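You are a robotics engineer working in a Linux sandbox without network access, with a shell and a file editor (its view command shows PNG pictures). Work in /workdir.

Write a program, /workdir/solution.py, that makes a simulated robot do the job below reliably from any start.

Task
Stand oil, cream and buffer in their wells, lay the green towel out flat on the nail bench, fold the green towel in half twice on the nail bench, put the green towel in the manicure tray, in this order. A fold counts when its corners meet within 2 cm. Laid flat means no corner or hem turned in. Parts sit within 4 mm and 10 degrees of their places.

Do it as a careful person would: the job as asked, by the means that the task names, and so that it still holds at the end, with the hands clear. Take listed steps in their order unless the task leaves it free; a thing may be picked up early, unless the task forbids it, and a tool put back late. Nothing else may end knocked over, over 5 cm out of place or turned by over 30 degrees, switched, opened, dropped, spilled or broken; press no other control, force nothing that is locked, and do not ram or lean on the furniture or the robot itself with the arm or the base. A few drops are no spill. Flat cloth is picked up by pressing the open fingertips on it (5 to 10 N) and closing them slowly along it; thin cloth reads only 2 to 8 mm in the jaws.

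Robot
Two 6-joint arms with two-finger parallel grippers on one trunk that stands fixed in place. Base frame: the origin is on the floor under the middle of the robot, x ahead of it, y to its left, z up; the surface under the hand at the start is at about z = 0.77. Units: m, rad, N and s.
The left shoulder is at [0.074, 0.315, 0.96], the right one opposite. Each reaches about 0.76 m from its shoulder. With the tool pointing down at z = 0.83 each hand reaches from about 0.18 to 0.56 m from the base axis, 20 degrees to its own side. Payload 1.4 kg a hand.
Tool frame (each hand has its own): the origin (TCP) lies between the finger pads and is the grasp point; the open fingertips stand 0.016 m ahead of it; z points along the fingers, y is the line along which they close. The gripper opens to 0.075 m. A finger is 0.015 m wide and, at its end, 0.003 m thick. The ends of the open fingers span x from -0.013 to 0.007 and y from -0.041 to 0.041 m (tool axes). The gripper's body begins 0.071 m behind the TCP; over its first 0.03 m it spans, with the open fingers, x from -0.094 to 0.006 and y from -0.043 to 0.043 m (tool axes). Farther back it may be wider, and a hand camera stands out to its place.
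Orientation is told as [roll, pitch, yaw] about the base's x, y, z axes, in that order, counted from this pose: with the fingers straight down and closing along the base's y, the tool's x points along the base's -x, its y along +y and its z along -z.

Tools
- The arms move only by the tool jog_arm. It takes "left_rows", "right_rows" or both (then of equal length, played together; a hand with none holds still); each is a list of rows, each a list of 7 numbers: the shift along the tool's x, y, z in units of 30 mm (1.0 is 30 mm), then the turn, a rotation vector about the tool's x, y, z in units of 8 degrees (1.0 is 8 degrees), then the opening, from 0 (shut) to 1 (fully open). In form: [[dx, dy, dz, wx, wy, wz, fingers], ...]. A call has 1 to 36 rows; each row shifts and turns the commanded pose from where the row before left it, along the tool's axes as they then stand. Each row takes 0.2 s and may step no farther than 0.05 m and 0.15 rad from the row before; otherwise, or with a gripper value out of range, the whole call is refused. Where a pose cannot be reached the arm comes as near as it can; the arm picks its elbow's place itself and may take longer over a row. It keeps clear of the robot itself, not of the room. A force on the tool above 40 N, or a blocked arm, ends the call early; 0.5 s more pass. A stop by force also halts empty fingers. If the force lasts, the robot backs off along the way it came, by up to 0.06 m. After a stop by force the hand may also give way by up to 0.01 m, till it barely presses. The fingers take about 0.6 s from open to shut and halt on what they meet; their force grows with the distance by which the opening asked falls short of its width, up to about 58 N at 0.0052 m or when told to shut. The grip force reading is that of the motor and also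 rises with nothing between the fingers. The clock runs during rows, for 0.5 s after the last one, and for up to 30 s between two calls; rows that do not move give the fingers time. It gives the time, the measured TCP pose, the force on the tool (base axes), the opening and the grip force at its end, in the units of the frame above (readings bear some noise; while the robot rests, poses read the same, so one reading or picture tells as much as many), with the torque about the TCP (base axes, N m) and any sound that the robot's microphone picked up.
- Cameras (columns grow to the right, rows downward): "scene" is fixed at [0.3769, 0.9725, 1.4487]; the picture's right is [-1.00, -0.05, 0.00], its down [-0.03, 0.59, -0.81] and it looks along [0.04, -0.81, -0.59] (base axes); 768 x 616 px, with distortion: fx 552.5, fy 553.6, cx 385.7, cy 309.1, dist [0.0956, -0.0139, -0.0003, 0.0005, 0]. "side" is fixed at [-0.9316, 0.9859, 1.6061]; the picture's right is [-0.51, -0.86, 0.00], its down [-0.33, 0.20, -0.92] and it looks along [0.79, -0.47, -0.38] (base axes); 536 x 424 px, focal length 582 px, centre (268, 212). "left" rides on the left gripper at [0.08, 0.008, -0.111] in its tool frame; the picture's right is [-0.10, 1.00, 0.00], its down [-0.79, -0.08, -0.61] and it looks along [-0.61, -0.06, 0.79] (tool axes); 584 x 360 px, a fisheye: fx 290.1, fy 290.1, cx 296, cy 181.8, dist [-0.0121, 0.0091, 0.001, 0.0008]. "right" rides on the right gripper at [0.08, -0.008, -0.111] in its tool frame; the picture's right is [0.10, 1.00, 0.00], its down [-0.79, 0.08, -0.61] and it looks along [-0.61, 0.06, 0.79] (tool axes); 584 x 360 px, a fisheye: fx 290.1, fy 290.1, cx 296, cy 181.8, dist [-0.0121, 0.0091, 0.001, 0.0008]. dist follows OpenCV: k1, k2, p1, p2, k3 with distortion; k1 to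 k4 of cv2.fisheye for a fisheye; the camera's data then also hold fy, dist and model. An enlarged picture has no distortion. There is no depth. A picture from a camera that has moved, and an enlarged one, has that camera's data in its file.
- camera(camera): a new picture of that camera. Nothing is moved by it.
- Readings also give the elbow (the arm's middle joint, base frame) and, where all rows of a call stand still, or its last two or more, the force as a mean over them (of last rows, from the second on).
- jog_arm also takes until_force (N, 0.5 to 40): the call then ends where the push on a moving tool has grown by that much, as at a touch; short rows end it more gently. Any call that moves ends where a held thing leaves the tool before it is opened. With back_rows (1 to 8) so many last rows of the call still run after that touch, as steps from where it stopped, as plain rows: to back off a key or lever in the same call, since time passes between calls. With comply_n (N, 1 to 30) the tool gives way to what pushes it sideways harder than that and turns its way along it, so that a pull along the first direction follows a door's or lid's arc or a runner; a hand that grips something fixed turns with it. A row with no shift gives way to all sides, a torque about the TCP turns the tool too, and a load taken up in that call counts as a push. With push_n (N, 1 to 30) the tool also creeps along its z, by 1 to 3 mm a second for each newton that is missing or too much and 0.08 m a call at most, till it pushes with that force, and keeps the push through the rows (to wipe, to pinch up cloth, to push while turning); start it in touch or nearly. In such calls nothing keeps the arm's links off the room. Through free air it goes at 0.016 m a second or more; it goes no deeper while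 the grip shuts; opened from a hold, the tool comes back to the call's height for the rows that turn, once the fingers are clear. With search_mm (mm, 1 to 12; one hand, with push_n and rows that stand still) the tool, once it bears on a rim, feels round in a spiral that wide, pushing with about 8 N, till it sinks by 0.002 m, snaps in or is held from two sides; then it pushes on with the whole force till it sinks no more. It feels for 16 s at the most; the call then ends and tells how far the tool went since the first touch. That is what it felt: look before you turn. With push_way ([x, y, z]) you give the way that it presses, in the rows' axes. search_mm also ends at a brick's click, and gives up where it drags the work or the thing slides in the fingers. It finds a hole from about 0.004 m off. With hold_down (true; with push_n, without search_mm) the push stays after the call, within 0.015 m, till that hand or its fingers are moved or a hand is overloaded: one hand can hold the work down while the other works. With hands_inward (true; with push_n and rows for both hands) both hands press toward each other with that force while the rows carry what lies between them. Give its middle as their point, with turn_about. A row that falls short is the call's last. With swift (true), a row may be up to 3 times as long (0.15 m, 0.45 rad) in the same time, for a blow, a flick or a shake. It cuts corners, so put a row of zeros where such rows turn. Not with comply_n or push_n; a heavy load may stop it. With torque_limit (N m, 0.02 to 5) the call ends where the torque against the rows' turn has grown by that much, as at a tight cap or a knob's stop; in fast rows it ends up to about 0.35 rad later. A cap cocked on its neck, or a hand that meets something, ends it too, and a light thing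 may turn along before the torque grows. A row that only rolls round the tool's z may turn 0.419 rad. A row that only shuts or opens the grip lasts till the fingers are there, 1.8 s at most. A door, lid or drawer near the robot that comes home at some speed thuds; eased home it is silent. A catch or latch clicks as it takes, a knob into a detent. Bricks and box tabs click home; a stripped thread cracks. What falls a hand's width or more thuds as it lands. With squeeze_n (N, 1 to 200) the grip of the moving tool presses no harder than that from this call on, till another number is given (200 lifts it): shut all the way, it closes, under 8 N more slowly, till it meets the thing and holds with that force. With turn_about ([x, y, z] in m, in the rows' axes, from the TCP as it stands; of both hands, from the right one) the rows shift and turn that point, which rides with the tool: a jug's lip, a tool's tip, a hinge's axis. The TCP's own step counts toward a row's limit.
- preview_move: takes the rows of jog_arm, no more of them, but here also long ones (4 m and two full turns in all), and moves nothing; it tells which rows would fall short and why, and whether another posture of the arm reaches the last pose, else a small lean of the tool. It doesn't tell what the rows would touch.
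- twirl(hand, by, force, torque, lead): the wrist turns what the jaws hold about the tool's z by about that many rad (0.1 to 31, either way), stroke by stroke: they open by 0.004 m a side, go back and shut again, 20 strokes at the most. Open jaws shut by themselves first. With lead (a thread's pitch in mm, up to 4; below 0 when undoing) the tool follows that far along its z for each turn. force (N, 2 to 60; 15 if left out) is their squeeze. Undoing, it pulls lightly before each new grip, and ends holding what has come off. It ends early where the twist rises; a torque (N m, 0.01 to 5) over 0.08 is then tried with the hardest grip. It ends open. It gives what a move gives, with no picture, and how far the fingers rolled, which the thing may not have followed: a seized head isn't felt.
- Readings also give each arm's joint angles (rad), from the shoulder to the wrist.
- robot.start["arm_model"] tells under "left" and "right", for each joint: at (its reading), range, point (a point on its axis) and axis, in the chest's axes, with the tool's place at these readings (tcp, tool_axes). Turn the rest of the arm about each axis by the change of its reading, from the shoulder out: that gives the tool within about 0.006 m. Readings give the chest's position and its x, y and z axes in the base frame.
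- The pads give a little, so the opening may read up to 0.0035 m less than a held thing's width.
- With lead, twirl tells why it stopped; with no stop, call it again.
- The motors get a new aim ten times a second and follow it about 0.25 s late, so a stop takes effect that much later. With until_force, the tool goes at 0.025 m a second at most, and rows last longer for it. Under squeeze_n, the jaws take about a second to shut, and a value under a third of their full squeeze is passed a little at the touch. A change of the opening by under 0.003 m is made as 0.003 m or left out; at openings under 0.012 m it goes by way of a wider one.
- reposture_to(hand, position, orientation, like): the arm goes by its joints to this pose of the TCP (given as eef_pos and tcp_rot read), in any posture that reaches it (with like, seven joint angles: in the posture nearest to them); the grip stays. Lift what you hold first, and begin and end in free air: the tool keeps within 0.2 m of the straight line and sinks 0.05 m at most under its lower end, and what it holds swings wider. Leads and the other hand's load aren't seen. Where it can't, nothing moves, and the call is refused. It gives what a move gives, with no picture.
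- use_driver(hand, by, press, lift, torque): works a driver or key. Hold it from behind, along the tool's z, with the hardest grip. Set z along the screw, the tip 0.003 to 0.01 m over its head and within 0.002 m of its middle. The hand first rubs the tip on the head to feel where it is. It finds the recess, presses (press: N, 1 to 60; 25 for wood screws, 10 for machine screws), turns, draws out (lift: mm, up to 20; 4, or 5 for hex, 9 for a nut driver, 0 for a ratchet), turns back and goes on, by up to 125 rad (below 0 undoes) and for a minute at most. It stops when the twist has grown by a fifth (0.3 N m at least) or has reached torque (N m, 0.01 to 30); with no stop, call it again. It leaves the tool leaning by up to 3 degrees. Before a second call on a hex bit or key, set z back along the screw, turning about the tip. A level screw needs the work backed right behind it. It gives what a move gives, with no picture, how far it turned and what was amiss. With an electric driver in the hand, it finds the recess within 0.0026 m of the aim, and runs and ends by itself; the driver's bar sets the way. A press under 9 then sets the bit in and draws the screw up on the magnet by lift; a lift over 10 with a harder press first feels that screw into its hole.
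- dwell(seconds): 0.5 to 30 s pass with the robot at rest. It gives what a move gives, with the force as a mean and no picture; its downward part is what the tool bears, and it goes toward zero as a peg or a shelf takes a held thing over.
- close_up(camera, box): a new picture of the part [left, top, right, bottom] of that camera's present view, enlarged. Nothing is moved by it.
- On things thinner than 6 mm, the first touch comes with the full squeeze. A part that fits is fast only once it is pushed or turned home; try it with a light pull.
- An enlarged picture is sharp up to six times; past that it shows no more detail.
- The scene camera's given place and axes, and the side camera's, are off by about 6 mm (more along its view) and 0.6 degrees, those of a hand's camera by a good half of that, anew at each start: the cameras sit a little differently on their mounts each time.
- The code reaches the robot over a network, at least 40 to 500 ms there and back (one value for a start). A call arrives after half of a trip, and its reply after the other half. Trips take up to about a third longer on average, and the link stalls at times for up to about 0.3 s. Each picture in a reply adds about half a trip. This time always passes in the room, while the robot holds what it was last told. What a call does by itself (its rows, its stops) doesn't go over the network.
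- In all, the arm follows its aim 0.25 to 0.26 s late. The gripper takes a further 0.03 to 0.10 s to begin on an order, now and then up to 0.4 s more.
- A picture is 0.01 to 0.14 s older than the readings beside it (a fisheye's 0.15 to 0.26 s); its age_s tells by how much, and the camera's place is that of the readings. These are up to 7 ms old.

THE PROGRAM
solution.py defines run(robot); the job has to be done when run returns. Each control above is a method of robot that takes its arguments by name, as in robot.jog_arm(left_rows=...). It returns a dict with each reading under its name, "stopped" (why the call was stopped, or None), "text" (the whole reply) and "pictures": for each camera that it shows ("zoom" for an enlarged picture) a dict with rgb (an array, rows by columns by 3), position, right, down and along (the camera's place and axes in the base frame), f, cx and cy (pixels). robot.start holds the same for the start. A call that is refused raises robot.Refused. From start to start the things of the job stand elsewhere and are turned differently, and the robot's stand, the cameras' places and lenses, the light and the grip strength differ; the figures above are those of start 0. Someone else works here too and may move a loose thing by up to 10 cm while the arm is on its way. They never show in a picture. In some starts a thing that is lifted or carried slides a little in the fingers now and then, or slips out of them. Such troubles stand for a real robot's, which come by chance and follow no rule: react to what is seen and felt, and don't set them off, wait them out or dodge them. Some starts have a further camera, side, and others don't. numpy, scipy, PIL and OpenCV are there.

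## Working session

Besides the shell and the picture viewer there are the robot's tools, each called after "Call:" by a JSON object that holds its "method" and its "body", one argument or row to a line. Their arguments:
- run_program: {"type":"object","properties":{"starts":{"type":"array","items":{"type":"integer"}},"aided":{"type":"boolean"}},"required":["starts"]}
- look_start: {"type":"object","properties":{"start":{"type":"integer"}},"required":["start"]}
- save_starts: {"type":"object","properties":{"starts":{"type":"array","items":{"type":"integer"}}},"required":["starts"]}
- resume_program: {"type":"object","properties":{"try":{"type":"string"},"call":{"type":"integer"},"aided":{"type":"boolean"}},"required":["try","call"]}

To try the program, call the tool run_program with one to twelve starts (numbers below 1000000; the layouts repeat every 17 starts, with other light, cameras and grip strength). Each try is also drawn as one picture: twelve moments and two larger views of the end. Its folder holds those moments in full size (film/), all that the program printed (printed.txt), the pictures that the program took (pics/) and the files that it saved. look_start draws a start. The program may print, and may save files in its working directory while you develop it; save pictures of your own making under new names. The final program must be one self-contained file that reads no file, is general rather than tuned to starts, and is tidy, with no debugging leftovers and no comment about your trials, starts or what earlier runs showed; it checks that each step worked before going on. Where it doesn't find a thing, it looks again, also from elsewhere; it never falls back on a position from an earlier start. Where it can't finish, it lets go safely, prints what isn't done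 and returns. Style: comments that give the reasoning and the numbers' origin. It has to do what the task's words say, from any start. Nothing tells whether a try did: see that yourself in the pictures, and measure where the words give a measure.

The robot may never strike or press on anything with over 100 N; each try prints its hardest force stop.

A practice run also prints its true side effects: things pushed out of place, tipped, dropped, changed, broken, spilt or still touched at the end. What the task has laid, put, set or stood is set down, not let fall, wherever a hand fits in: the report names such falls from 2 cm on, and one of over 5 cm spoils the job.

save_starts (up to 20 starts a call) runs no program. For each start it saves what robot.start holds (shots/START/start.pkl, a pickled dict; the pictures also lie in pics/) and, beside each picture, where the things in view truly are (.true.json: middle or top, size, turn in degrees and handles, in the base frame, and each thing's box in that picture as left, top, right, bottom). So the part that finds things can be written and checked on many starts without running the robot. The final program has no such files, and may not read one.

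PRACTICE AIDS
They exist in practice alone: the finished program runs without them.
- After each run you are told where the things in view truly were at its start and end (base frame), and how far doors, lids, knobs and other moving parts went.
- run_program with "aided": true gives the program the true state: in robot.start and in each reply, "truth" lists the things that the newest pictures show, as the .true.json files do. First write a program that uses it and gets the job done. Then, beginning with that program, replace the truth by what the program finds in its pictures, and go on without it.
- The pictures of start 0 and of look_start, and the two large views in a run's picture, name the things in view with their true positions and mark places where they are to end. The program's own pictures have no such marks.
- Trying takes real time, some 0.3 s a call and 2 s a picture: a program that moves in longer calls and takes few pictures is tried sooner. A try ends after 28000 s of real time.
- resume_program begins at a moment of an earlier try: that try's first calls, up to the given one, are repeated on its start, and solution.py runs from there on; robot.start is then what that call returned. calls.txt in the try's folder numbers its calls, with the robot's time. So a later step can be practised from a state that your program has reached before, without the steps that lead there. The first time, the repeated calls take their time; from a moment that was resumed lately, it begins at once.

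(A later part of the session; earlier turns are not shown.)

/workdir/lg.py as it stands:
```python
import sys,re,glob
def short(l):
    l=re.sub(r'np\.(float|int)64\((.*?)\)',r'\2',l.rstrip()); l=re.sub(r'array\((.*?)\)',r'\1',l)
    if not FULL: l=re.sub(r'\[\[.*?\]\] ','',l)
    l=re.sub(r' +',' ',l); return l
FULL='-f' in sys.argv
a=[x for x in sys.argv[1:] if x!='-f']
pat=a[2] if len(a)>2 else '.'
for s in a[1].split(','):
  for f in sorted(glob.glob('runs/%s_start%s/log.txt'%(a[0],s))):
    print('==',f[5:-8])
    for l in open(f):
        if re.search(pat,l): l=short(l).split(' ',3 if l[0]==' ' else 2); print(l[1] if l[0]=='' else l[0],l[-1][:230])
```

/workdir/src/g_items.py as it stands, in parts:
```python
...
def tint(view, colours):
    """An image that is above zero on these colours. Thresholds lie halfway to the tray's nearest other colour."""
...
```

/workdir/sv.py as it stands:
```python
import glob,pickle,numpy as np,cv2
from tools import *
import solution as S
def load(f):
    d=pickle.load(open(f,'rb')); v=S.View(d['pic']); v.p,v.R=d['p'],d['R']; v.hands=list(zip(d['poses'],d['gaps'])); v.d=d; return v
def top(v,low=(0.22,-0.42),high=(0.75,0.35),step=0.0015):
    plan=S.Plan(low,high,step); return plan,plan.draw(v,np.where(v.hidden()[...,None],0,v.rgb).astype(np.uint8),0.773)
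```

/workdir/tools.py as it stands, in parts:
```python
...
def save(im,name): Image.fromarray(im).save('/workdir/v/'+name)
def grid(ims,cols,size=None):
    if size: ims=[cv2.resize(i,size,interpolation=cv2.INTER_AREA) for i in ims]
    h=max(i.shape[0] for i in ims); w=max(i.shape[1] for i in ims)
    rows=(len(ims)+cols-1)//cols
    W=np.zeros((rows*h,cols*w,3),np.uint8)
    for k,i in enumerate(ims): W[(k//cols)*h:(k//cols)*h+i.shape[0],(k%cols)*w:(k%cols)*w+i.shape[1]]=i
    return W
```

Call:
{"method": "run_program", "body": {
  "starts": [0,1,2,3,10,12],
  "aided": true
}}

```text
start 0: the program ran to its end; ended at 186 s after 127 calls; force stops 0; side effects: none; picture: runs/015_start0/film.png
truly, at the start (base frame, m): manicure tray middle [0.47, 0.443, 0.781], turned 4.0 degrees; cuticle oil middle [0.549, 0.388, 0.817], turned 14.0 degrees; hand cream middle [0.403, 0.394, 0.799], turned -11.0 degrees; nail buffer middle [0.48, 0.368, 0.821], turned 16.0 degrees; green towel middle [0.426, -0.219, 0.792], its own corners [[0.457, -0.149, 0.773], [0.317, -0.203, 0.773], [0.344, -0.318, 0.773], [0.535, -0.262, 0.842]], 26% lying open; nail bench top [0.522, 0.065, 0.77], turned -90.0 degrees; manicure tray top [0.472, 0.413, 0.776], turned 4.0 degrees; dust extractor switch middle [0.531, -0.44, 0.799], turned to -18.0 degrees (shut -18.0, open 18.0); dust extractor drawer middle [0.611, -0.305, 0.789], slid to -0.0 (shut 0.0, open 0.16); dust filter middle [0.622, -0.305, 0.798], turned -90.0 degrees; worn gel swatch middle [0.642, -0.305, 0.847], turned -90.0 degrees; pink t-shirt middle [0.459, -0.559, 0.803], its own corners (two of the hem, then the upper outer ends) [[0.45, -0.479, 0.771], [0.461, -0.55, 0.771], [0.359,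 -0.607, 0.771], [0.531, -0.503, 0.771]], the middle of its top edge [0.435, -0.644, 0.775], 20% lying open; dust extractor middle [0.642, -0.335, 0.807], turned -90.0 degrees; nail drill switch middle [0.654, -0.615, 0.87], slid to -0.0 (shut 0.0, open 0.012); nail drill middle [0.67, -0.615, 0.878], turned -90.0 degrees; nail drill dock middle [0.662, -0.615, 0.802], turned -90.0 degrees
truly, at the end (base frame, m): manicure tray middle [0.47, 0.443, 0.781], turned 4.0 degrees; cuticle oil middle [0.379, 0.543, 0.817], turned 48.0 degrees; hand cream middle [0.464, 0.547, 0.799], turned 10.0 degrees; nail buffer middle [0.548, 0.553, 0.821], turned 3.0 degrees; green towel middle [0.426, -0.219, 0.792], its own corners [[0.457, -0.149, 0.773], [0.317, -0.203, 0.773], [0.344, -0.318, 0.773], [0.535, -0.262, 0.842]], 26% lying open; nail bench top [0.522, 0.065, 0.77], turned -90.0 degrees; manicure tray top [0.472, 0.413, 0.776], turned 4.0 degrees; pink t-shirt middle [0.459, -0.559, 0.803], its own corners (two of the hem, then the upper outer ends) [[0.45, -0.479, 0.771], [0.461, -0.55, 0.771], [0.359, -0.607, 0.771], [0.531, -0.503, 0.771]], the middle of its top edge [0.435, -0.644, 0.775], 20% lying open; dust extractor switch middle [0.531, -0.44, 0.799], turned to -18.0 degrees (shut -18.0, open 18.0); blank swatch middle [0.402, -0.785, 0.777], turned -90.0 degrees
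truly, parts that move: dust extractor switch turns from -18 (shut) to 18 (open) degrees: -18 at the start, -18 to -18 on the way, -18 at the end; dust extractor drawer slides from 0 (shut) to 160 (open) mm: -0 at the start, -0 to -0 on the way, -0 at the end; nail drill switch slides from 0 (shut) to 12 (open) mm: -0 at the start, -0 to -0 on the way, -0 at the end; make-up mirror switch turns from -18 (shut) to 18 (open) degrees: -18 at the start, -18 to -18 on the way, -18 at the end; wax heater dial turns from 0 (shut) to 180 (open) degrees: 0 at the start, 0 to 0 on the way, 0 at the end; nail cupboard left door turns from 0 (shut) to 100 (open) degrees: 0 at the start, 0 to 0 on the way, 0 at the end

start 1: the program ran to its end; ended at 164 s after 99 calls; force stops 0; side effects: none; picture: runs/015_start1/film.png
truly, at the start (base frame, m): manicure tray middle [0.469, 0.364, 0.781], turned 91.0 degrees; cuticle oil middle [0.528, 0.44, 0.817], turned 101.0 degrees; hand cream middle [0.515, 0.295, 0.799], turned 76.0 degrees; nail buffer middle [0.544, 0.37, 0.821], turned 103.0 degrees; green towel middle [0.411, -0.439, 0.797], its own corners [[0.45, -0.378, 0.773], [0.304, -0.426, 0.773], [0.338, -0.396, 0.825], [0.535, -0.52, 0.805]], 22% lying open; nail bench top [0.522, -0.085, 0.77], turned -90.0 degrees; manicure tray top [0.499, 0.365, 0.776], turned 91.0 degrees; wax pot middle [0.432, 0.69, 0.804], turned -90.0 degrees; make-up mirror middle [0.682, 0.355, 0.995], turned -90.0 degrees
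truly, at the end (base frame, m): manicure tray middle [0.469, 0.364, 0.781], turned 91.0 degrees; cuticle oil middle [0.366, 0.277, 0.817], turned 151.0 degrees; hand cream middle [0.364, 0.363, 0.799], turned 64.0 degrees; nail buffer middle [0.362, 0.448, 0.821], turned 92.0 degrees; green towel middle [0.411, -0.439, 0.797], its own corners [[0.45, -0.378, 0.773], [0.304, -0.426, 0.773], [0.338, -0.396, 0.825], [0.535, -0.52, 0.805]], 22% lying open; nail bench top [0.522, -0.085, 0.77], turned -90.0 degrees; manicure tray top [0.499, 0.365, 0.776], turned 91.0 degrees; wax pot middle [0.432, 0.69, 0.804], turned -90.0 degrees; pink t-shirt middle [0.459, -0.709, 0.803], its own corners (two of the hem, then the upper outer ends) [[0.45, -0.629, 0.771], [0.46, -0.701, 0.771], [0.359, -0.757, 0.771], [0.531, -0.653, 0.771]], the middle of its top edge [0.434, -0.794, 0.775], 20% lying open; dust extractor switch middle [0.531, -0.59, 0.799], turned to -18.0 degrees (shut -18.0, open 18.0)
truly, parts that move: dust extractor switch turns from -18 (shut) to 18 (open) degrees: -18 at the start, -18 to -18 on the way, -18 at the end; make-up mirror switch turns from -18 (shut) to 18 (open) degrees: -18 at the start, -18 to -18 on the way, -18 at the end; wax heater dial turns from 0 (shut) to 180 (open) degrees: 0 at the start, 0 to 0 on the way, 0 at the end; nail cupboard left door turns from 0 (shut) to 100 (open) degrees: 0 at the start, 0 to 0 on the way, 0 at the end

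start 2: the program ran to its end; ended at 234 s after 127 calls; force stops 0; side effects: none; picture: runs/015_start2/film.png
truly, at the start (base frame, m): manicure tray middle [0.467, 0.395, 0.781], turned -90.0 degrees; cuticle oil middle [0.407, 0.32, 0.817], turned -80.0 degrees; hand cream middle [0.422, 0.465, 0.799], turned -105.0 degrees; nail buffer middle [0.392, 0.39, 0.821], turned -78.0 degrees; green towel middle [0.424, -0.235, 0.8], its own corners [[0.449, -0.172, 0.773], [0.315, -0.236, 0.773], [0.334, -0.213, 0.816], [0.54, -0.27, 0.845]], 21% lying open; nail bench top [0.522, 0.065, 0.77], turned -90.0 degrees; manicure tray top [0.437, 0.395, 0.776], turned -90.0 degrees
truly, at the end (base frame, m): manicure tray middle [0.467, 0.395, 0.781], turned -90.0 degrees; cuticle oil middle [0.571, 0.48, 0.817], turned -170.0 degrees; hand cream middle [0.573, 0.394, 0.799], turned -14.0 degrees; nail buffer middle [0.572, 0.31, 0.821], turned -92.0 degrees; green towel middle [0.424, -0.235, 0.8], its own corners [[0.449, -0.172, 0.773], [0.315, -0.236, 0.773], [0.334, -0.213, 0.816], [0.54, -0.27, 0.845]], 21% lying open; nail bench top [0.522, 0.065, 0.77], turned -90.0 degrees; manicure tray top [0.437, 0.395, 0.776], turned -90.0 degrees; pink t-shirt middle [0.458, -0.559, 0.803], its own corners (two of the hem, then the upper outer ends) [[0.45, -0.479, 0.771], [0.46, -0.551, 0.771], [0.359, -0.607, 0.771], [0.531, -0.503, 0.771]], the middle of its top edge [0.434, -0.644, 0.775], 20% lying open; blank swatch middle [0.402, -0.785, 0.777], turned -90.0 degrees; dust extractor switch middle [0.531, -0.44, 0.799], turned to -18.0 degrees (shut -18.0, open 18.0)
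truly, parts that move: dust extractor switch turns from -18 (shut) to 18 (open) degrees: -18 at the start, -18 to -18 on the way, -18 at the end; make-up mirror switch turns from -18 (shut) to 18 (open) degrees: -18 at the start, -18 to -18 on the way, -18 at the end; nail cupboard right door turns from 0 (shut) to 100 (open) degrees: 0 at the start, 0 to 0 on the way, 0 at the end; wax heater dial turns from 0 (shut) to 180 (open) degrees: 0 at the start, 0 to 0 on the way, 0 at the end; nail cupboard left door turns from 0 (shut) to 100 (open) degrees: 0 at the start, 0 to 0 on the way, 0 at the end

start 3: the program ran to its end; ended at 250 s after 142 calls; force stops 0; side effects: none; picture: runs/015_start3/film.png
truly, at the start (base frame, m): manicure tray middle [0.519, 0.248, 0.781], turned -91.0 degrees; cuticle oil middle [0.458, 0.173, 0.817], turned -81.0 degrees; hand cream middle [0.475, 0.318, 0.799], turned -106.0 degrees; nail buffer middle [0.444, 0.243, 0.821], turned -79.0 degrees; green towel middle [0.453, -0.438, 0.797], its own corners [[0.483, -0.374, 0.773], [0.343, -0.424, 0.772], [0.362, -0.398, 0.814], [0.585, -0.522, 0.789]], 23% lying open; nail bench top [0.572, -0.085, 0.77], turned -90.0 degrees; manicure tray top [0.489, 0.248, 0.776], turned -91.0 degrees; wax pot middle [0.482, 0.69, 0.804], turned -90.0 degrees
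truly, at the end (base frame, m): manicure tray middle [0.519, 0.248, 0.781], turned -91.0 degrees; cuticle oil middle [0.626, 0.331, 0.817], turned -81.0 degrees; hand cream middle [0.624, 0.246, 0.799], turned -26.0 degrees; nail buffer middle [0.496, 0.254, 0.788], turned -78.0 degrees; green towel middle [0.453, -0.438, 0.797], its own corners [[0.483, -0.374, 0.773], [0.343, -0.424, 0.772], [0.362, -0.398, 0.814], [0.585, -0.522, 0.789]], 23% lying open; nail bench top [0.572, -0.085, 0.77], turned -90.0 degrees; manicure tray top [0.489, 0.248, 0.776], turned -91.0 degrees; make-up mirror switch middle [0.693, 0.265, 0.811], turned to -18.0 degrees (shut -18.0, open 18.0); make-up mirror middle [0.732, 0.355, 0.995], turned -90.0 degrees; pink t-shirt middle [0.508, -0.709, 0.803], its own corners (two of the hem, then the upper outer ends) [[0.5, -0.629, 0.771], [0.51, -0.701, 0.771], [0.409, -0.757, 0.771], [0.581, -0.653, 0.771]], the middle of its top edge [0.484, -0.794, 0.775], 20% lying open; dust extractor switch middle [0.581, -0.59, 0.799], turned to -18.0 degrees (shut -18.0, open 18.0); make-up mirror cord middle [0.845, 0.307, 0.788]
truly, parts that move: dust extractor switch turns from -18 (shut) to 18 (open) degrees: -18 at the start, -18 to -18 on the way, -18 at the end; make-up mirror switch turns from -18 (shut) to 18 (open) degrees: -18 at the start, -18 to -18 on the way, -18 at the end; nail cupboard right door turns from 0 (shut) to 100 (open) degrees: 0 at the start, 0 to 0 on the way, 0 at the end; wax heater dial turns from 0 (shut) to 180 (open) degrees: 0 at the start, 0 to 0 on the way, 0 at the end; nail cupboard left door turns from 0 (shut) to 100 (open) degrees: 0 at the start, 0 to 0 on the way, 0 at the end
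trouble the buffer does not stand in its well

start 10: the program ran to its end; ended at 331 s after 243 calls; force stops 0; side effects: none; picture: runs/015_start10/film.png
truly, at the start (base frame, m): manicure tray middle [0.561, 0.281, 0.781], turned -89.0 degrees; cuticle oil middle [0.503, 0.205, 0.817], turned -79.0 degrees; hand cream middle [0.515, 0.35, 0.799], turned -104.0 degrees; nail buffer middle [0.487, 0.274, 0.821], turned -77.0 degrees; green towel middle [0.508, -0.331, 0.798], its own corners [[0.554, -0.277, 0.773], [0.403, -0.32, 0.773], [0.422, -0.305, 0.813], [0.614, -0.394, 0.825]], 20% lying open; nail bench top [0.622, -0.035, 0.77], turned -90.0 degrees; manicure tray top [0.531, 0.28, 0.776], turned -89.0 degrees
truly, at the end (base frame, m): manicure tray middle [0.561, 0.281, 0.781], turned -89.0 degrees; cuticle oil middle [0.664, 0.369, 0.817], turned -169.0 degrees; hand cream middle [0.666, 0.284, 0.799], turned -14.0 degrees; nail buffer middle [0.668, 0.198, 0.821], turned -89.0 degrees; green towel middle [0.508, -0.331, 0.798], its own corners [[0.554, -0.277, 0.773], [0.403, -0.32, 0.773], [0.422, -0.305, 0.813], [0.614, -0.394, 0.825]], 20% lying open; nail bench top [0.622, -0.035, 0.77], turned -90.0 degrees; manicure tray top [0.531, 0.28, 0.776], turned -89.0 degrees; pink t-shirt middle [0.558, -0.659, 0.803], its own corners (two of the hem, then the upper outer ends) [[0.55, -0.579, 0.771], [0.56, -0.651, 0.771], [0.459, -0.707, 0.771], [0.631, -0.603, 0.771]], the middle of its top edge [0.534, -0.744, 0.775], 20% lying open
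truly, parts that move: make-up mirror switch turns from -18 (shut) to 18 (open) degrees: -18 at the start, -18 to -18 on the way, -18 at the end; wax heater dial turns from 0 (shut) to 180 (open) degrees: 0 at the start, 0 to 0 on the way, 0 at the end

start 12: the program ran to its end; ended at 206 s after 125 calls; force stops 0; side effects: none; picture: runs/015_start12/film.png
truly, at the start (base frame, m): manicure tray middle [0.517, 0.395, 0.781], turned -90.0 degrees; cuticle oil middle [0.457, 0.32, 0.817], turned -80.0 degrees; hand cream middle [0.472, 0.465, 0.799], turned -105.0 degrees; nail buffer middle [0.442, 0.39, 0.821], turned -78.0 degrees; green towel middle [0.471, -0.302, 0.796], its own corners [[0.513, -0.245, 0.773], [0.363, -0.262, 0.773], [0.385, -0.25, 0.81], [0.585, -0.409, 0.791]], 24% lying open; nail bench top [0.572, 0.065, 0.77], turned -90.0 degrees; manicure tray top [0.487, 0.395, 0.776], turned -90.0 degrees
truly, at the end (base frame, m): manicure tray middle [0.517, 0.395, 0.781], turned -90.0 degrees; cuticle oil middle [0.622, 0.479, 0.817], turned -109.0 degrees; hand cream middle [0.623, 0.395, 0.799], turned -15.0 degrees; nail buffer middle [0.622, 0.309, 0.821], turned -88.0 degrees; green towel middle [0.471, -0.302, 0.796], its own corners [[0.513, -0.245, 0.773], [0.363, -0.262, 0.773], [0.385, -0.25, 0.81], [0.585, -0.409, 0.791]], 24% lying open; nail bench top [0.572, 0.065, 0.77], turned -90.0 degrees; manicure tray top [0.487, 0.395, 0.776], turned -90.0 degrees; pink t-shirt middle [0.509, -0.559, 0.803], its own corners (two of the hem, then the upper outer ends) [[0.5, -0.479, 0.771], [0.51, -0.551, 0.771], [0.409, -0.607, 0.771], [0.581, -0.503, 0.771]], the middle of its top edge [0.484, -0.644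, 0.775], 20% lying open; blank swatch middle [0.452, -0.785, 0.777], turned -90.0 degrees; dust extractor switch middle [0.581, -0.44, 0.799], turned to -18.0 degrees (shut -18.0, open 18.0)
truly, parts that move: dust extractor switch turns from -18 (shut) to 18 (open) degrees: -18 at the start, -18 to -18 on the way, -18 at the end; make-up mirror switch turns from -18 (shut) to 18 (open) degrees: -18 at the start, -18 to -18 on the way, -18 at the end; nail cupboard right door turns from 0 (shut) to 100 (open) degrees: 0 at the start, 0 to 0 on the way, 0 at the end; wax heater dial turns from 0 (shut) to 180 (open) degrees: 0 at the start, 0 to 0 on the way, 0 at the end
```

```bash
cd /workdir && python3 lg.py 015 0,1,2,12 'plan|probe|bottom|lost|TROUB|lined|sight' | cut -c1-150
```

```text
== 015_start0
42.6 #19 plan oil score 14.7 [30. 10. 40.] lift 24.0
58.5 #27 sight 0.3 moved [ 2.9 -3.7 -0.3] [ 0.2 0.2 -0. ] at [ 5.9 -6.6 18. ] true [ 1.1 1.7 -2. ] swell [-0. 0.7 -0. 0.1 -0. -0. -0. 0. ]
75.7 #42 lined 13 [-0. 1. -0.2]
80.0 #46 probe (0, 0) [ 0.2 0.5 17.7] [-0.6 0.6 0. ] [-4.5 -5.1 7.8]
81.1 #49 sight 0.36 moved [-0.7 1. -5.4] [-0.4 -0.1 0. ] at [ 1. 2.2 17.2] true [ 2.1 0.9 -0.2] swell [-0.3 0.4 0.1 -0. -0. -0. 0. 0. ]
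95.3 #61 lined 12 [ 0.1 -1.2 0.3]
99.6 #65 probe (0, 0) [-1.5 -1.2 9.8] [-1.4 1. -0.1] [-1.7 -0.9 1.9]
100.8 #66 bottom [-0.3 -0.7 0.4] [-0.3 0.7 3.8]
106.3 #70 plan cream score 18.6 [25. 10. 30.] lift 24.0
119.4 #78 sight 0.34 moved [ 2. -4.1 2.3] [-0.1 0.2 -0. ] at [ 0.9 -3.4 25.5] true [ 1.3 -1.4 -2.5] swell [-0.2 -1.1 0.3 -0.1 -0.1 0.1 0. 0. ]
137.8 #94 lined 13 [0.9 1.1 0. ]
141.1 #97 probe (0, 0) [-1.2 0.2 8.6] [-0.7 0.9 0. ] [-3.3 -2.3 1.5]
142.3 #98 bottom [-0.5 0.2 2.6] [1.2 0.7 4. ]
149.2 #102 plan buffer score 16.6 [30. 18. 3.] lift 24.0
166.8 #113 sight 0.53 moved [ 2.4 -5.8 2.2] [-0.2 0. -0.4] at [ 7. -6.6 32.2] true [ 0.4 -1.2 -2.2] swell [ 0. -0.2 0. 0.1 0. -0. ]
174.4 #119 lined 5 [ 0.2 -1.2 -0.3]
177.6 #122 probe (0, 0) [-2.6 -0.8 8.1] [-0.7 0.9 -0.3] [-5.9 -3.1 0.9]
178.9 #123 bottom [-1.8 -0.4 2. ] [0.8 0.7 2.2]
== 015_start1
44.8 #19 plan oil score 13.2 [ 35. -50. 0.] lift 24.0
61.8 #27 sight 0.36 moved [-2.6 -0.4 2.2] [ 0.1 -0.1 -0. ] at [-9.1 1.9 20.1] true [ 0.6 -0. -0.1] swell [-0. -0. 0.1 -0. -0. 0. 0. 0. ]
73.0 #36 lined 6 [-0.2 0.1 0.4]
77.5 #40 probe (0, 0) [ 0.3 1. 10.2] [0.1 1.6 0.2] [-3.7 -1. 2.2]
78.8 #41 bottom [1.3 0.7 0.2] [0.1 0. 4.3]
84.7 #45 plan cream score 15.6 [20. 50. 40.] lift 24.0
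99.5 #53 sight 0.37 moved [ 7.7 -0.7 -1.8] [ 0.1 -0.2 0. ] at [ 4.7 -1.2 17.6] true [0.2 1. 0.4] swell [-0.5 -0.1 0.5 -0.3 -0.1 0.1 -0.1 0.1]
117.4 #68 lined 13 [-0.2 0.4 -0.2]
120.8 #71 probe (0, 0) [-0.8 0.1 11.3] [-0.5 1.5 -0.4] [-0.7 -2. 1.1]
122.2 #72 bottom [-0.7 -0.1 -0.5] [1.2 0.6 4. ]
128.0 #76 plan buffer score 16.6 [30. 12. 1.] lift 24.0
146.5 #87 sight 0.44 moved [ 2.8 -4.8 -3.8] [ 0.1 -0.4 -1.5] at [ 4. -3.7 18.1] true [-0.5 1.5 -0.1] swell [-0.3 -0. 0.2 -0.1 0.2 0.1]
152.2 #91 lined 3 [-0.1 0.8 -0.1]
155.6 #94 probe (0, 0) [-1.3 -0.2 9.5] [-0.9 1.7 -0.1] [-3.7 -3.5 1.1]
156.9 #95 bottom [-1.1 0.3 1.3] [-0.7 -0.3 3.7]
== 015_start2
49.7 #19 plan oil score 12.2 [ 40. 70. -20.] lift 51.0
69.5 #27 sight 0.3 moved [ 0.9 -3.8 -0.8] [ 0.1 -0. 0. ] at [ 0.4 -2.5 55.4] true [-0.4 -0.5 -1.4] swell [ 0.1 0.2 -0.2 -0. -0.1 -0. 0. 0. ]
78.5 #32 lined 2 [ 0.1 1.6 -0.2]
86.3 #38 probe (0, 0) [ 1.3 -0.2 14.1] [-0.4 0.2 0.1] [-9.9 -3.3 6. ]
87.7 #41 sight 0.29 moved [ 1.3 0.9 -0. ] [-0.1 -0.1 0. ] at [ 3.6 1.7 19.6] true [-0.6 -0.7 -1.6] swell [ 0.1 -0.9 -0.1 -0. 0. 0. 0. 0. ]
103.2 #51 lined 10 [ 0.1 0.8 -0. ]
109.7 #56 probe (0, 0) [-0.9 -0.4 11.1] [-1.1 1. 0.2] [-6.8 -3.7 0.6]
111.2 #57 bottom [-0.8 -0.6 0.2] [-1.6 -0.6 2.8]
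120.1 #61 plan cream score 10.4 [ 45. -60. 30.] lift 66.0
142.8 #69 sight 0.38 moved [-0.3 -1. -1. ] [ 0.1 -0.4 0. ] at [-2.6 -3.3 65.4] true [ 0.5 -0.7 -0.4] swell [-0.1 -0.9 0.1 -0.3 0. 0.1 -0. 0.2]
167.1 #86 lined 13 [-1.1 1.6 -0.1]
171.1 #89 probe (0, 0) [-1.5 0.5 11.1] [-0.1 1. 0.2] [-4.9 -0.8 2.3]
172.6 #90 bottom [-0.5 0.8 0.2] [-0.9 -0.3 3.8]
180.9 #94 plan buffer score 17.9 [35. 14. -0.] lift 24.0
196.4 #102 sight 0.53 moved [-1.4 1.4 -0.3] [0.1 0.1 2.8] at [ 0.2 0.6 31.2] true [-0.2 -1.6 -0.2] swell [ 0.1 0.5 -0.1 -0. 0.1 0. ]
207.2 #109 lined 6 [-0.2 -0.8 0.1]
211.1 #112 probe (0, 0) [ 0. 0. 14.7] [-0. 0.8 0.2] [-4.2 -1.1 5.3]
212.5 #115 sight 0.57 moved [-0.5 -3.2 -1.2] [-0.3 0. 0.4] at [ 2.7 -2.6 21.2] true [ 0.3 -0.4 0.8] swell [-0. 0.4 -0. -0.1 0.1 0.1]
218.1 #118 lined 3 [-0.2 1.8 -0.3]
223.3 #122 probe (0, 0) [-2.2 -0.2 7.4] [-0.3 2.3 0.8] [-7.5 -0.7 0.7]
224.8 #123 bottom [-1.7 0.1 1.2] [0.2 0. 2.7]
== 015_start12
47.0 #19 plan oil score 12.2 [45. 60. 30.] lift 51.0
64.0 #27 sight 0.37 moved [ 0.3 -1.1 -0.8] [ 0. -0. -0.] at [ 0.3 -0.2 55.2] true [-0.3 -1.8 -1.2] swell [ 0.3 1.5 -0.3 -0. -0.1 0. 0. 0. ]
71.3 #32 lined 2 [0. 1.1 0. ]
77.0 #37 probe (0, 0) [-1.3 -1.1 8.4] [-0.3 0.8 -0. ] [-9.4 -2.6 1.2]
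78.3 #38 bottom [-1.3 -1. 0.2] [-1.3 -0.5 3. ]
85.7 #42 plan cream score 10.4 [ 45. -60. 30.] lift 66.0
106.2 #50 sight 0.28 moved [0.1 1.4 0.7] [-0.1 -0.3 -0. ] at [-1.5 -0.8 66.4] true [ 0.5 0.8 -1.4] swell [-0. -0.6 0. -0.1 0. 0. 0. 0.1]
124.0 #64 lined 11 [-0.1 -1.2 0.2]
127.5 #67 probe (0, 0) [-0.3 0.3 14.2] [0.2 0.5 0.1] [-5.5 -0.4 5.4]
128.8 #70 sight 0.38 moved [ 0.2 -0.8 -1.8] [-0.1 0.3 0. ] at [ 2. -0.4 18.8] true [ 1. 0.4 -0.8] swell [-0. -0.2 -0. -0.2 -0. 0. 0. 0.1]
146.0 #84 lined 13 [-1. -0.8 -0.1]
150.5 #88 probe (0, 0) [-2.7 -0. 6.5] [-0.1 2.1 0.2] [-8.4 -0.4 1.3]
151.9 #89 bottom [-2.5 0.3 1.6] [ 0. -0.3 2.2]
159.4 #93 plan buffer score 17.2 [40. 11. -0.] lift 24.0
173.9 #101 sight 0.53 moved [-0.4 1.6 1. ] [-0.1 0.1 -1.9] at [ 5.1 0.6 34. ] true [-1.1 -0.6 -1. ] swell [ 0.1 -0.4 -0.1 0.1 0. -0.1]
193.3 #117 lined 13 [-1.1 0.2 -0.2]
196.7 #120 probe (0, 0) [-0.8 -0.5 5.1] [-0.1 1. 0.3] [-6.5 -0.7 1.4]
197.9 #121 bottom [-0.8 -0.7 0.6] [ 1.3 -0.2 2.1]
```

```bash
cd /workdir && python3 lg.py 015 3,10 'plan|probe|bottom|lost|TROUB|sight|survey|again|stopped' | cut -c1-170
```

```text
== 015_start3
42.1 #19 survey [('oil', 0.53, [-1.1, 3.1, 0.0]), ('cream', 0.82, [0.0, 1.9, 0.0]), ('buffer', 0.54, [-7.3, 54.1, 0.0, -12.0])]
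42.1 #19 plan oil score 15.7 [ 40. -20. -20.] lift 51.0
49.5 #22 again 0.53 [-0.2 0.4 0. ] [-1.3, 3.5, 0.0]
61.5 #31 sight 0.23 moved [ 0.6 -1.9 -0.1] [ 0. -0. 0.] at [ 0.6 -1.8 54.7] true [-1. 0.6 -0.7] swell [-0. 0.1 0. 0. -0. -0. -0. 0. ]
68.6 #37 probe (0, 0) [-1.6 -0.3 8.8] [ 0. 1.1 -0.4] [-9.1 -1.5 0.9]
69.8 #38 bottom [0.3 0.5 2.9] [1.1 0.5 2.6]
76.6 #42 survey [('oil', 0.58, [-0.3, -0.8, 0.0]), ('cream', 0.76, [0.1, 1.3, 0.0]), ('buffer', 0.21, [-59.2, 42.5, 33.0, -13.0])]
82.2 #44 survey by hand [('oil', 0.58, [-0.3, -0.8, 0.0]), ('cream', 0.76, [0.1, 1.3, 0.0]), ('buffer', 0.39, [-31.0, -5.2, 33.0, 6.3])]
82.2 #44 plan cream score 9.8 [ 45. -60. 20.] lift 66.0
88.1 #46 again 0.59 [-1.3 -0.7 0. ] [-1.2, 0.6, 0.0]
98.6 #52 sight 0.28 moved [-0.3 -0.3 0.8] [ 0. -0.1 -0. ] at [-3.3 -2.1 67.2] true [ 0.3 2.9 -1.2] swell [ 0.2 -0.9 -0.2 -0.1 -0. 0. 0. 0.1]
120.0 #72 probe (0, 0) [-2. 1.1 10.8] [0.3 1.1 0. ] [-2.9 0.9 1.7]
121.2 #73 bottom [-1. 1.2 1.8] [ 1.1 -1.3 2.6]
129.6 #77 survey [('oil', 0.42, [-0.4, -0.2, 0.0]), ('cream', 0.81, [0.2, 0.2, 0.0]), ('buffer', 0.24, [-31.0, -5.2, 33.0, 6.3])]
135.1 #79 survey by hand [('oil', 0.42, [-0.4, -0.2, 0.0]), ('cream', 0.81, [0.2, 0.2, 0.0]), ('buffer', 0.32, [-30.2, -5.3, 33.0, 8.0])]
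135.1 #79 plan buffer score 15.3 [40. 21. -0.] lift 24.0
139.1 #81 again 0.38 [ 2.6 -3.7 0. ] [-27.6, -9.0, 33.0, -4.6]
150.5 #89 lost: the buffer is not in the fingers
153.7 #91 survey [('oil', 0.45, [-0.4, -0.3, 0.0]), ('cream', 0.83, [0.2, 0.1, 0.0]), ('buffer', 0.23, [-27.6, -9.0, 33.0, -4.6])]
159.8 #93 survey by hand [('oil', 0.45, [-0.4, -0.3, 0.0]), ('cream', 0.83, [0.2, 0.1, 0.0]), ('buffer', 0.38, [-29.5, -5.2, 33.0, 5.9])]
159.8 #93 plan buffer score 15.5 [40. 19. -0.] lift 24.0
163.7 #95 again 0.4 [ 2. -1.4 0. ] [-27.5, -6.6, 33.0, 9.9]
173.3 #102 lost: the buffer is not in the fingers
176.5 #104 survey [('oil', 0.45, [-0.4, -0.1, 0.0]), ('cream', 0.84, [0.2, 0.1, 0.0]), ('buffer', 0.25, [-27.5, -6.6, 33.0, 9.9])]
182.8 #106 survey by hand [('oil', 0.45, [-0.4, -0.1, 0.0]), ('cream', 0.84, [0.2, 0.1, 0.0]), ('buffer', 0.35, [-29.9, -5.2, 33.0, 8.1])]
182.8 #106 plan buffer score 15.3 [40. 21. -0.] lift 24.0
186.7 #108 again 0.39 [ 1.3 -1.7 0. ] [-28.6, -6.8, 33.0, 15.7]
196.2 #114 lost: the buffer is not in the fingers
199.4 #116 survey [('oil', 0.48, [-0.4, -0.3, 0.0]), ('cream', 0.81, [0.2, 0.1, 0.0]), ('buffer', 0.2, [-28.6, -6.8, 33.0, 15.7])]
205.9 #118 survey by hand [('oil', 0.48, [-0.4, -0.3, 0.0]), ('cream', 0.81, [0.2, 0.1, 0.0]), ('buffer', 0.32, [-30.4, -4.7, 33.0, 0.9])]
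205.9 #118 plan buffer score 15.8 [40. 14. -0.] lift 24.0
209.3 #120 again 0.38 [ 2.4 -2.9 0. ] [-28.0, -7.6, 33.0, 6.0]
218.6 #126 lost: the buffer is not in the fingers
221.8 #128 survey [('oil', 0.48, [-0.3, -0.4, 0.0]), ('cream', 0.83, [0.3, 0.1, 0.0]), ('buffer', 0.25, [-28.0, -7.6, 33.0, 6.0])]
227.9 #130 survey by hand [('oil', 0.48, [-0.3, -0.4, 0.0]), ('cream', 0.83, [0.3, 0.1, 0.0]), ('buffer', 0.32, [-30.0, -5.4, 33.0, 4.2])]
227.9 #130 plan buffer score 15.6 [40. 17. -0.] lift 24.0
231.5 #132 again 0.38 [ 3.6 -3. 0. ] [-26.3, -8.4, 33.0, 0.1]
240.9 #138 lost: the buffer is not in the fingers
244.1 #140 survey [('oil', 0.48, [-0.4, -0.7, 0.0]), ('cream', 0.82, [0.3, 0.1, 0.0]), ('buffer', 0.25, [-26.3, -8.4, 33.0, 0.1])]
250.3 #142 survey by hand [('oil', 0.48, [-0.4, -0.7, 0.0]), ('cream', 0.82, [0.3, 0.1, 0.0]), ('buffer', 0.38, [-30.7, -5.3, 33.0, 5.2])]
250.3 #142 TROUBLE the buffer does not stand in its well
== 015_start10
45.8 #19 survey [('oil', 0.47, [-1.8, 0.9, 0.0]), ('cream', 0.57, [-0.5, 1.3, 0.0]), ('buffer', 0.8, [-1.6, 1.2, 0.0, 2.5])]
45.8 #19 plan oil score 11.3 [ 40. 70. -20.] lift 51.0
53.9 #21 again 0.42 [0.8 2. 0. ] [-1.0, 2.8, 0.0]
67.1 #29 sight 0.28 moved [ 0.2 -0.1 2.5] [ 0. -0. -0.] at [-1. 1.4 54.6] true [-1.5 0.7 -1.6] swell [ 0.3 -0.3 -0.2 0. -0. 0. -0. 0. ]
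88.8 #48 probe (0, 0) [-1. -1.4 10.6] [-0. 0.6 -0.1] [-5.8 -0.6 1.1]
90.1 #49 bottom [-0.5 -1.2 1.9] [0.2 0.1 2.2]
98.1 #53 survey [('oil', 0.47, [0.1, -1.7, 0.0]), ('cream', 0.59, [-0.5, 1.2, 0.0]), ('buffer', 0.85, [-1.6, 1.1, 0.0, 2.5])]
98.1 #53 plan cream score 11.1 [ 45. -60. 30.] lift 66.0
106.9 #55 again 0.64 [-2.3 -2.4 0. ] [-2.8, -1.2, 0.0]
121.2 #64 sight 0.23 moved [ 0.9 1.5 -0. ] [-0. -0.2 0. ] at [-1.9 1.5 65.5] true [ 0.9 2.6 -1.5] swell [-0.1 -0.3 0.1 -0. 0. 0. 0. 0. ]
144.8 #84 probe (0, 0) [ 1.8 0.3 17.2] [-0.2 -0.3 0.1] [-7.6 0.9 0.2]
145.9 #87 sight 0.3 moved [ 1.1 -0.6 -2.2] [ 0. -0.1 0. ] at [ 2.8 -1.1 16.5] true [ 0.2 1.3 -0.5] swell [-0.1 -1.1 0. -0.1 0.1 0.1 0. 0. ]
166.5 #105 probe (0, 0) [-1.1 0.4 12.2] [-0.1 0.3 0.3] [-5.4 1.1 2.6]
184.9 #122 probe (1, 0) [-1.4 -0.2 11.7] [-0. 1. 0.2] [-5. 1.1 1.9]
186.2 #123 bottom [-0.9 -0.3 -0.5] [1.7 0. 1.5]
194.7 #127 survey [('oil', 0.47, [0.1, -1.7, 0.0]), ('cream', 0.6, [-0.2, -2.2, 0.0]), ('buffer', 0.84, [-1.6, 1.2, 0.0, 2.1])]
194.7 #127 plan buffer score 16.0 [40. 15. 1.] lift 24.0
201.5 #129 again 0.9 [ 4.3 -1.5 0. ] [2.7, -0.4, 0.0, 0.9]
209.6 #135 sight 0.39 moved [-0.5 3.9 0.2] [0.2 0.3 1.5] at [ 6.1 3.2 33.3] true [ 0.4 0. -1.3] swell [ 0.1 -0.4 -0.1 -0. -0. 0. ]
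233.5 #156 probe (0, 0) [ 2.8 -1.4 15.7] [ 0.1 -0.1 -0.3] [-13.6 2.8 4. ]
234.6 #159 sight 0.46 moved [-0.6 -2.1 -1.4] [-0.3 -0.4 -4.2] at [ 7.3 -3.9 25.5] true [ 1.3 1.1 -0.5] swell [ 0.2 0.6 -0.2 -0. 0.1 0. ]
256.3 #178 probe (0, 0) [-1. -0.7 13.2] [-0.1 1. 0.1] [-15.8 3.1 3.8]
277.1 #197 probe (1, 0) [ 3.2 0.6 13.9] [-0.2 1. 0.3] [-10.9 3. 4.5]
298.0 #216 probe (-1, 0) [-1.9 -0.1 12.9] [0.2 2.3 0.1] [-9.5 1.1 4.3]
299.4 #219 sight 0.47 moved [ 2.1 -0.1 0.3] [ 0.3 -0.1 2.6] at [ 0.8 -0.1 21.6] true [ 2.7 0.3 -0.6] swell [ 0. 0.1 -0. -0. 0.2 0. ]
321.3 #238 probe (0, 0) [-0.9 1. 8.3] [-0.1 1. -0.1] [-0.8 0.5 3. ]
322.6 #239 bottom [-1. 1.1 3.1] [ 2.4 -1.4 3.4]
331.0 #243 survey [('oil', 0.45, [0.1, -1.8, 0.0]), ('cream', 0.51, [-0.3, -2.6, 0.0]), ('buffer', 0.9, [-1.3, -1.0, 0.0, 0.3])]
```

```bash
cd /workdir && ls runs/015_start3/*.pkl | head -16; python3 - <<'E'
from sv import *
fs=sorted(glob.glob('runs/015_start3/s*.pkl'))
ims=[]
for f in fs[9:12]:
    v=load(f); ims.append(v.rgb)
v=load(fs[9]); ims.append(np.dstack([np.clip(np.nan_to_num(S.tint(v,'pink'))*400+128,0,255)]*3).astype(np.uint8))
save(grid([cv2.resize(i,None,fx=750/i.shape[1],fy=750/i.shape[1]) for i in ims],2),'a.png')
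E
```

```text
runs/015_start3/g015_oil.pkl
runs/015_start3/g021_cream.pkl
runs/015_start3/s001_find_tray.pkl
runs/015_start3/s002_look.pkl
runs/015_start3/s003_look.pkl
runs/015_start3/s004_look.pkl
runs/015_start3/s005_look.pkl
runs/015_start3/s006_look.pkl
runs/015_start3/s007_look.pkl
runs/015_start3/s008_look.pkl
runs/015_start3/s009_look.pkl
runs/015_start3/s010_track_tray.pkl
runs/015_start3/s011_genexpr.pkl
runs/015_start3/s012_genexpr.pkl
runs/015_start3/s013_look.pkl
runs/015_start3/s014_look.pkl
```

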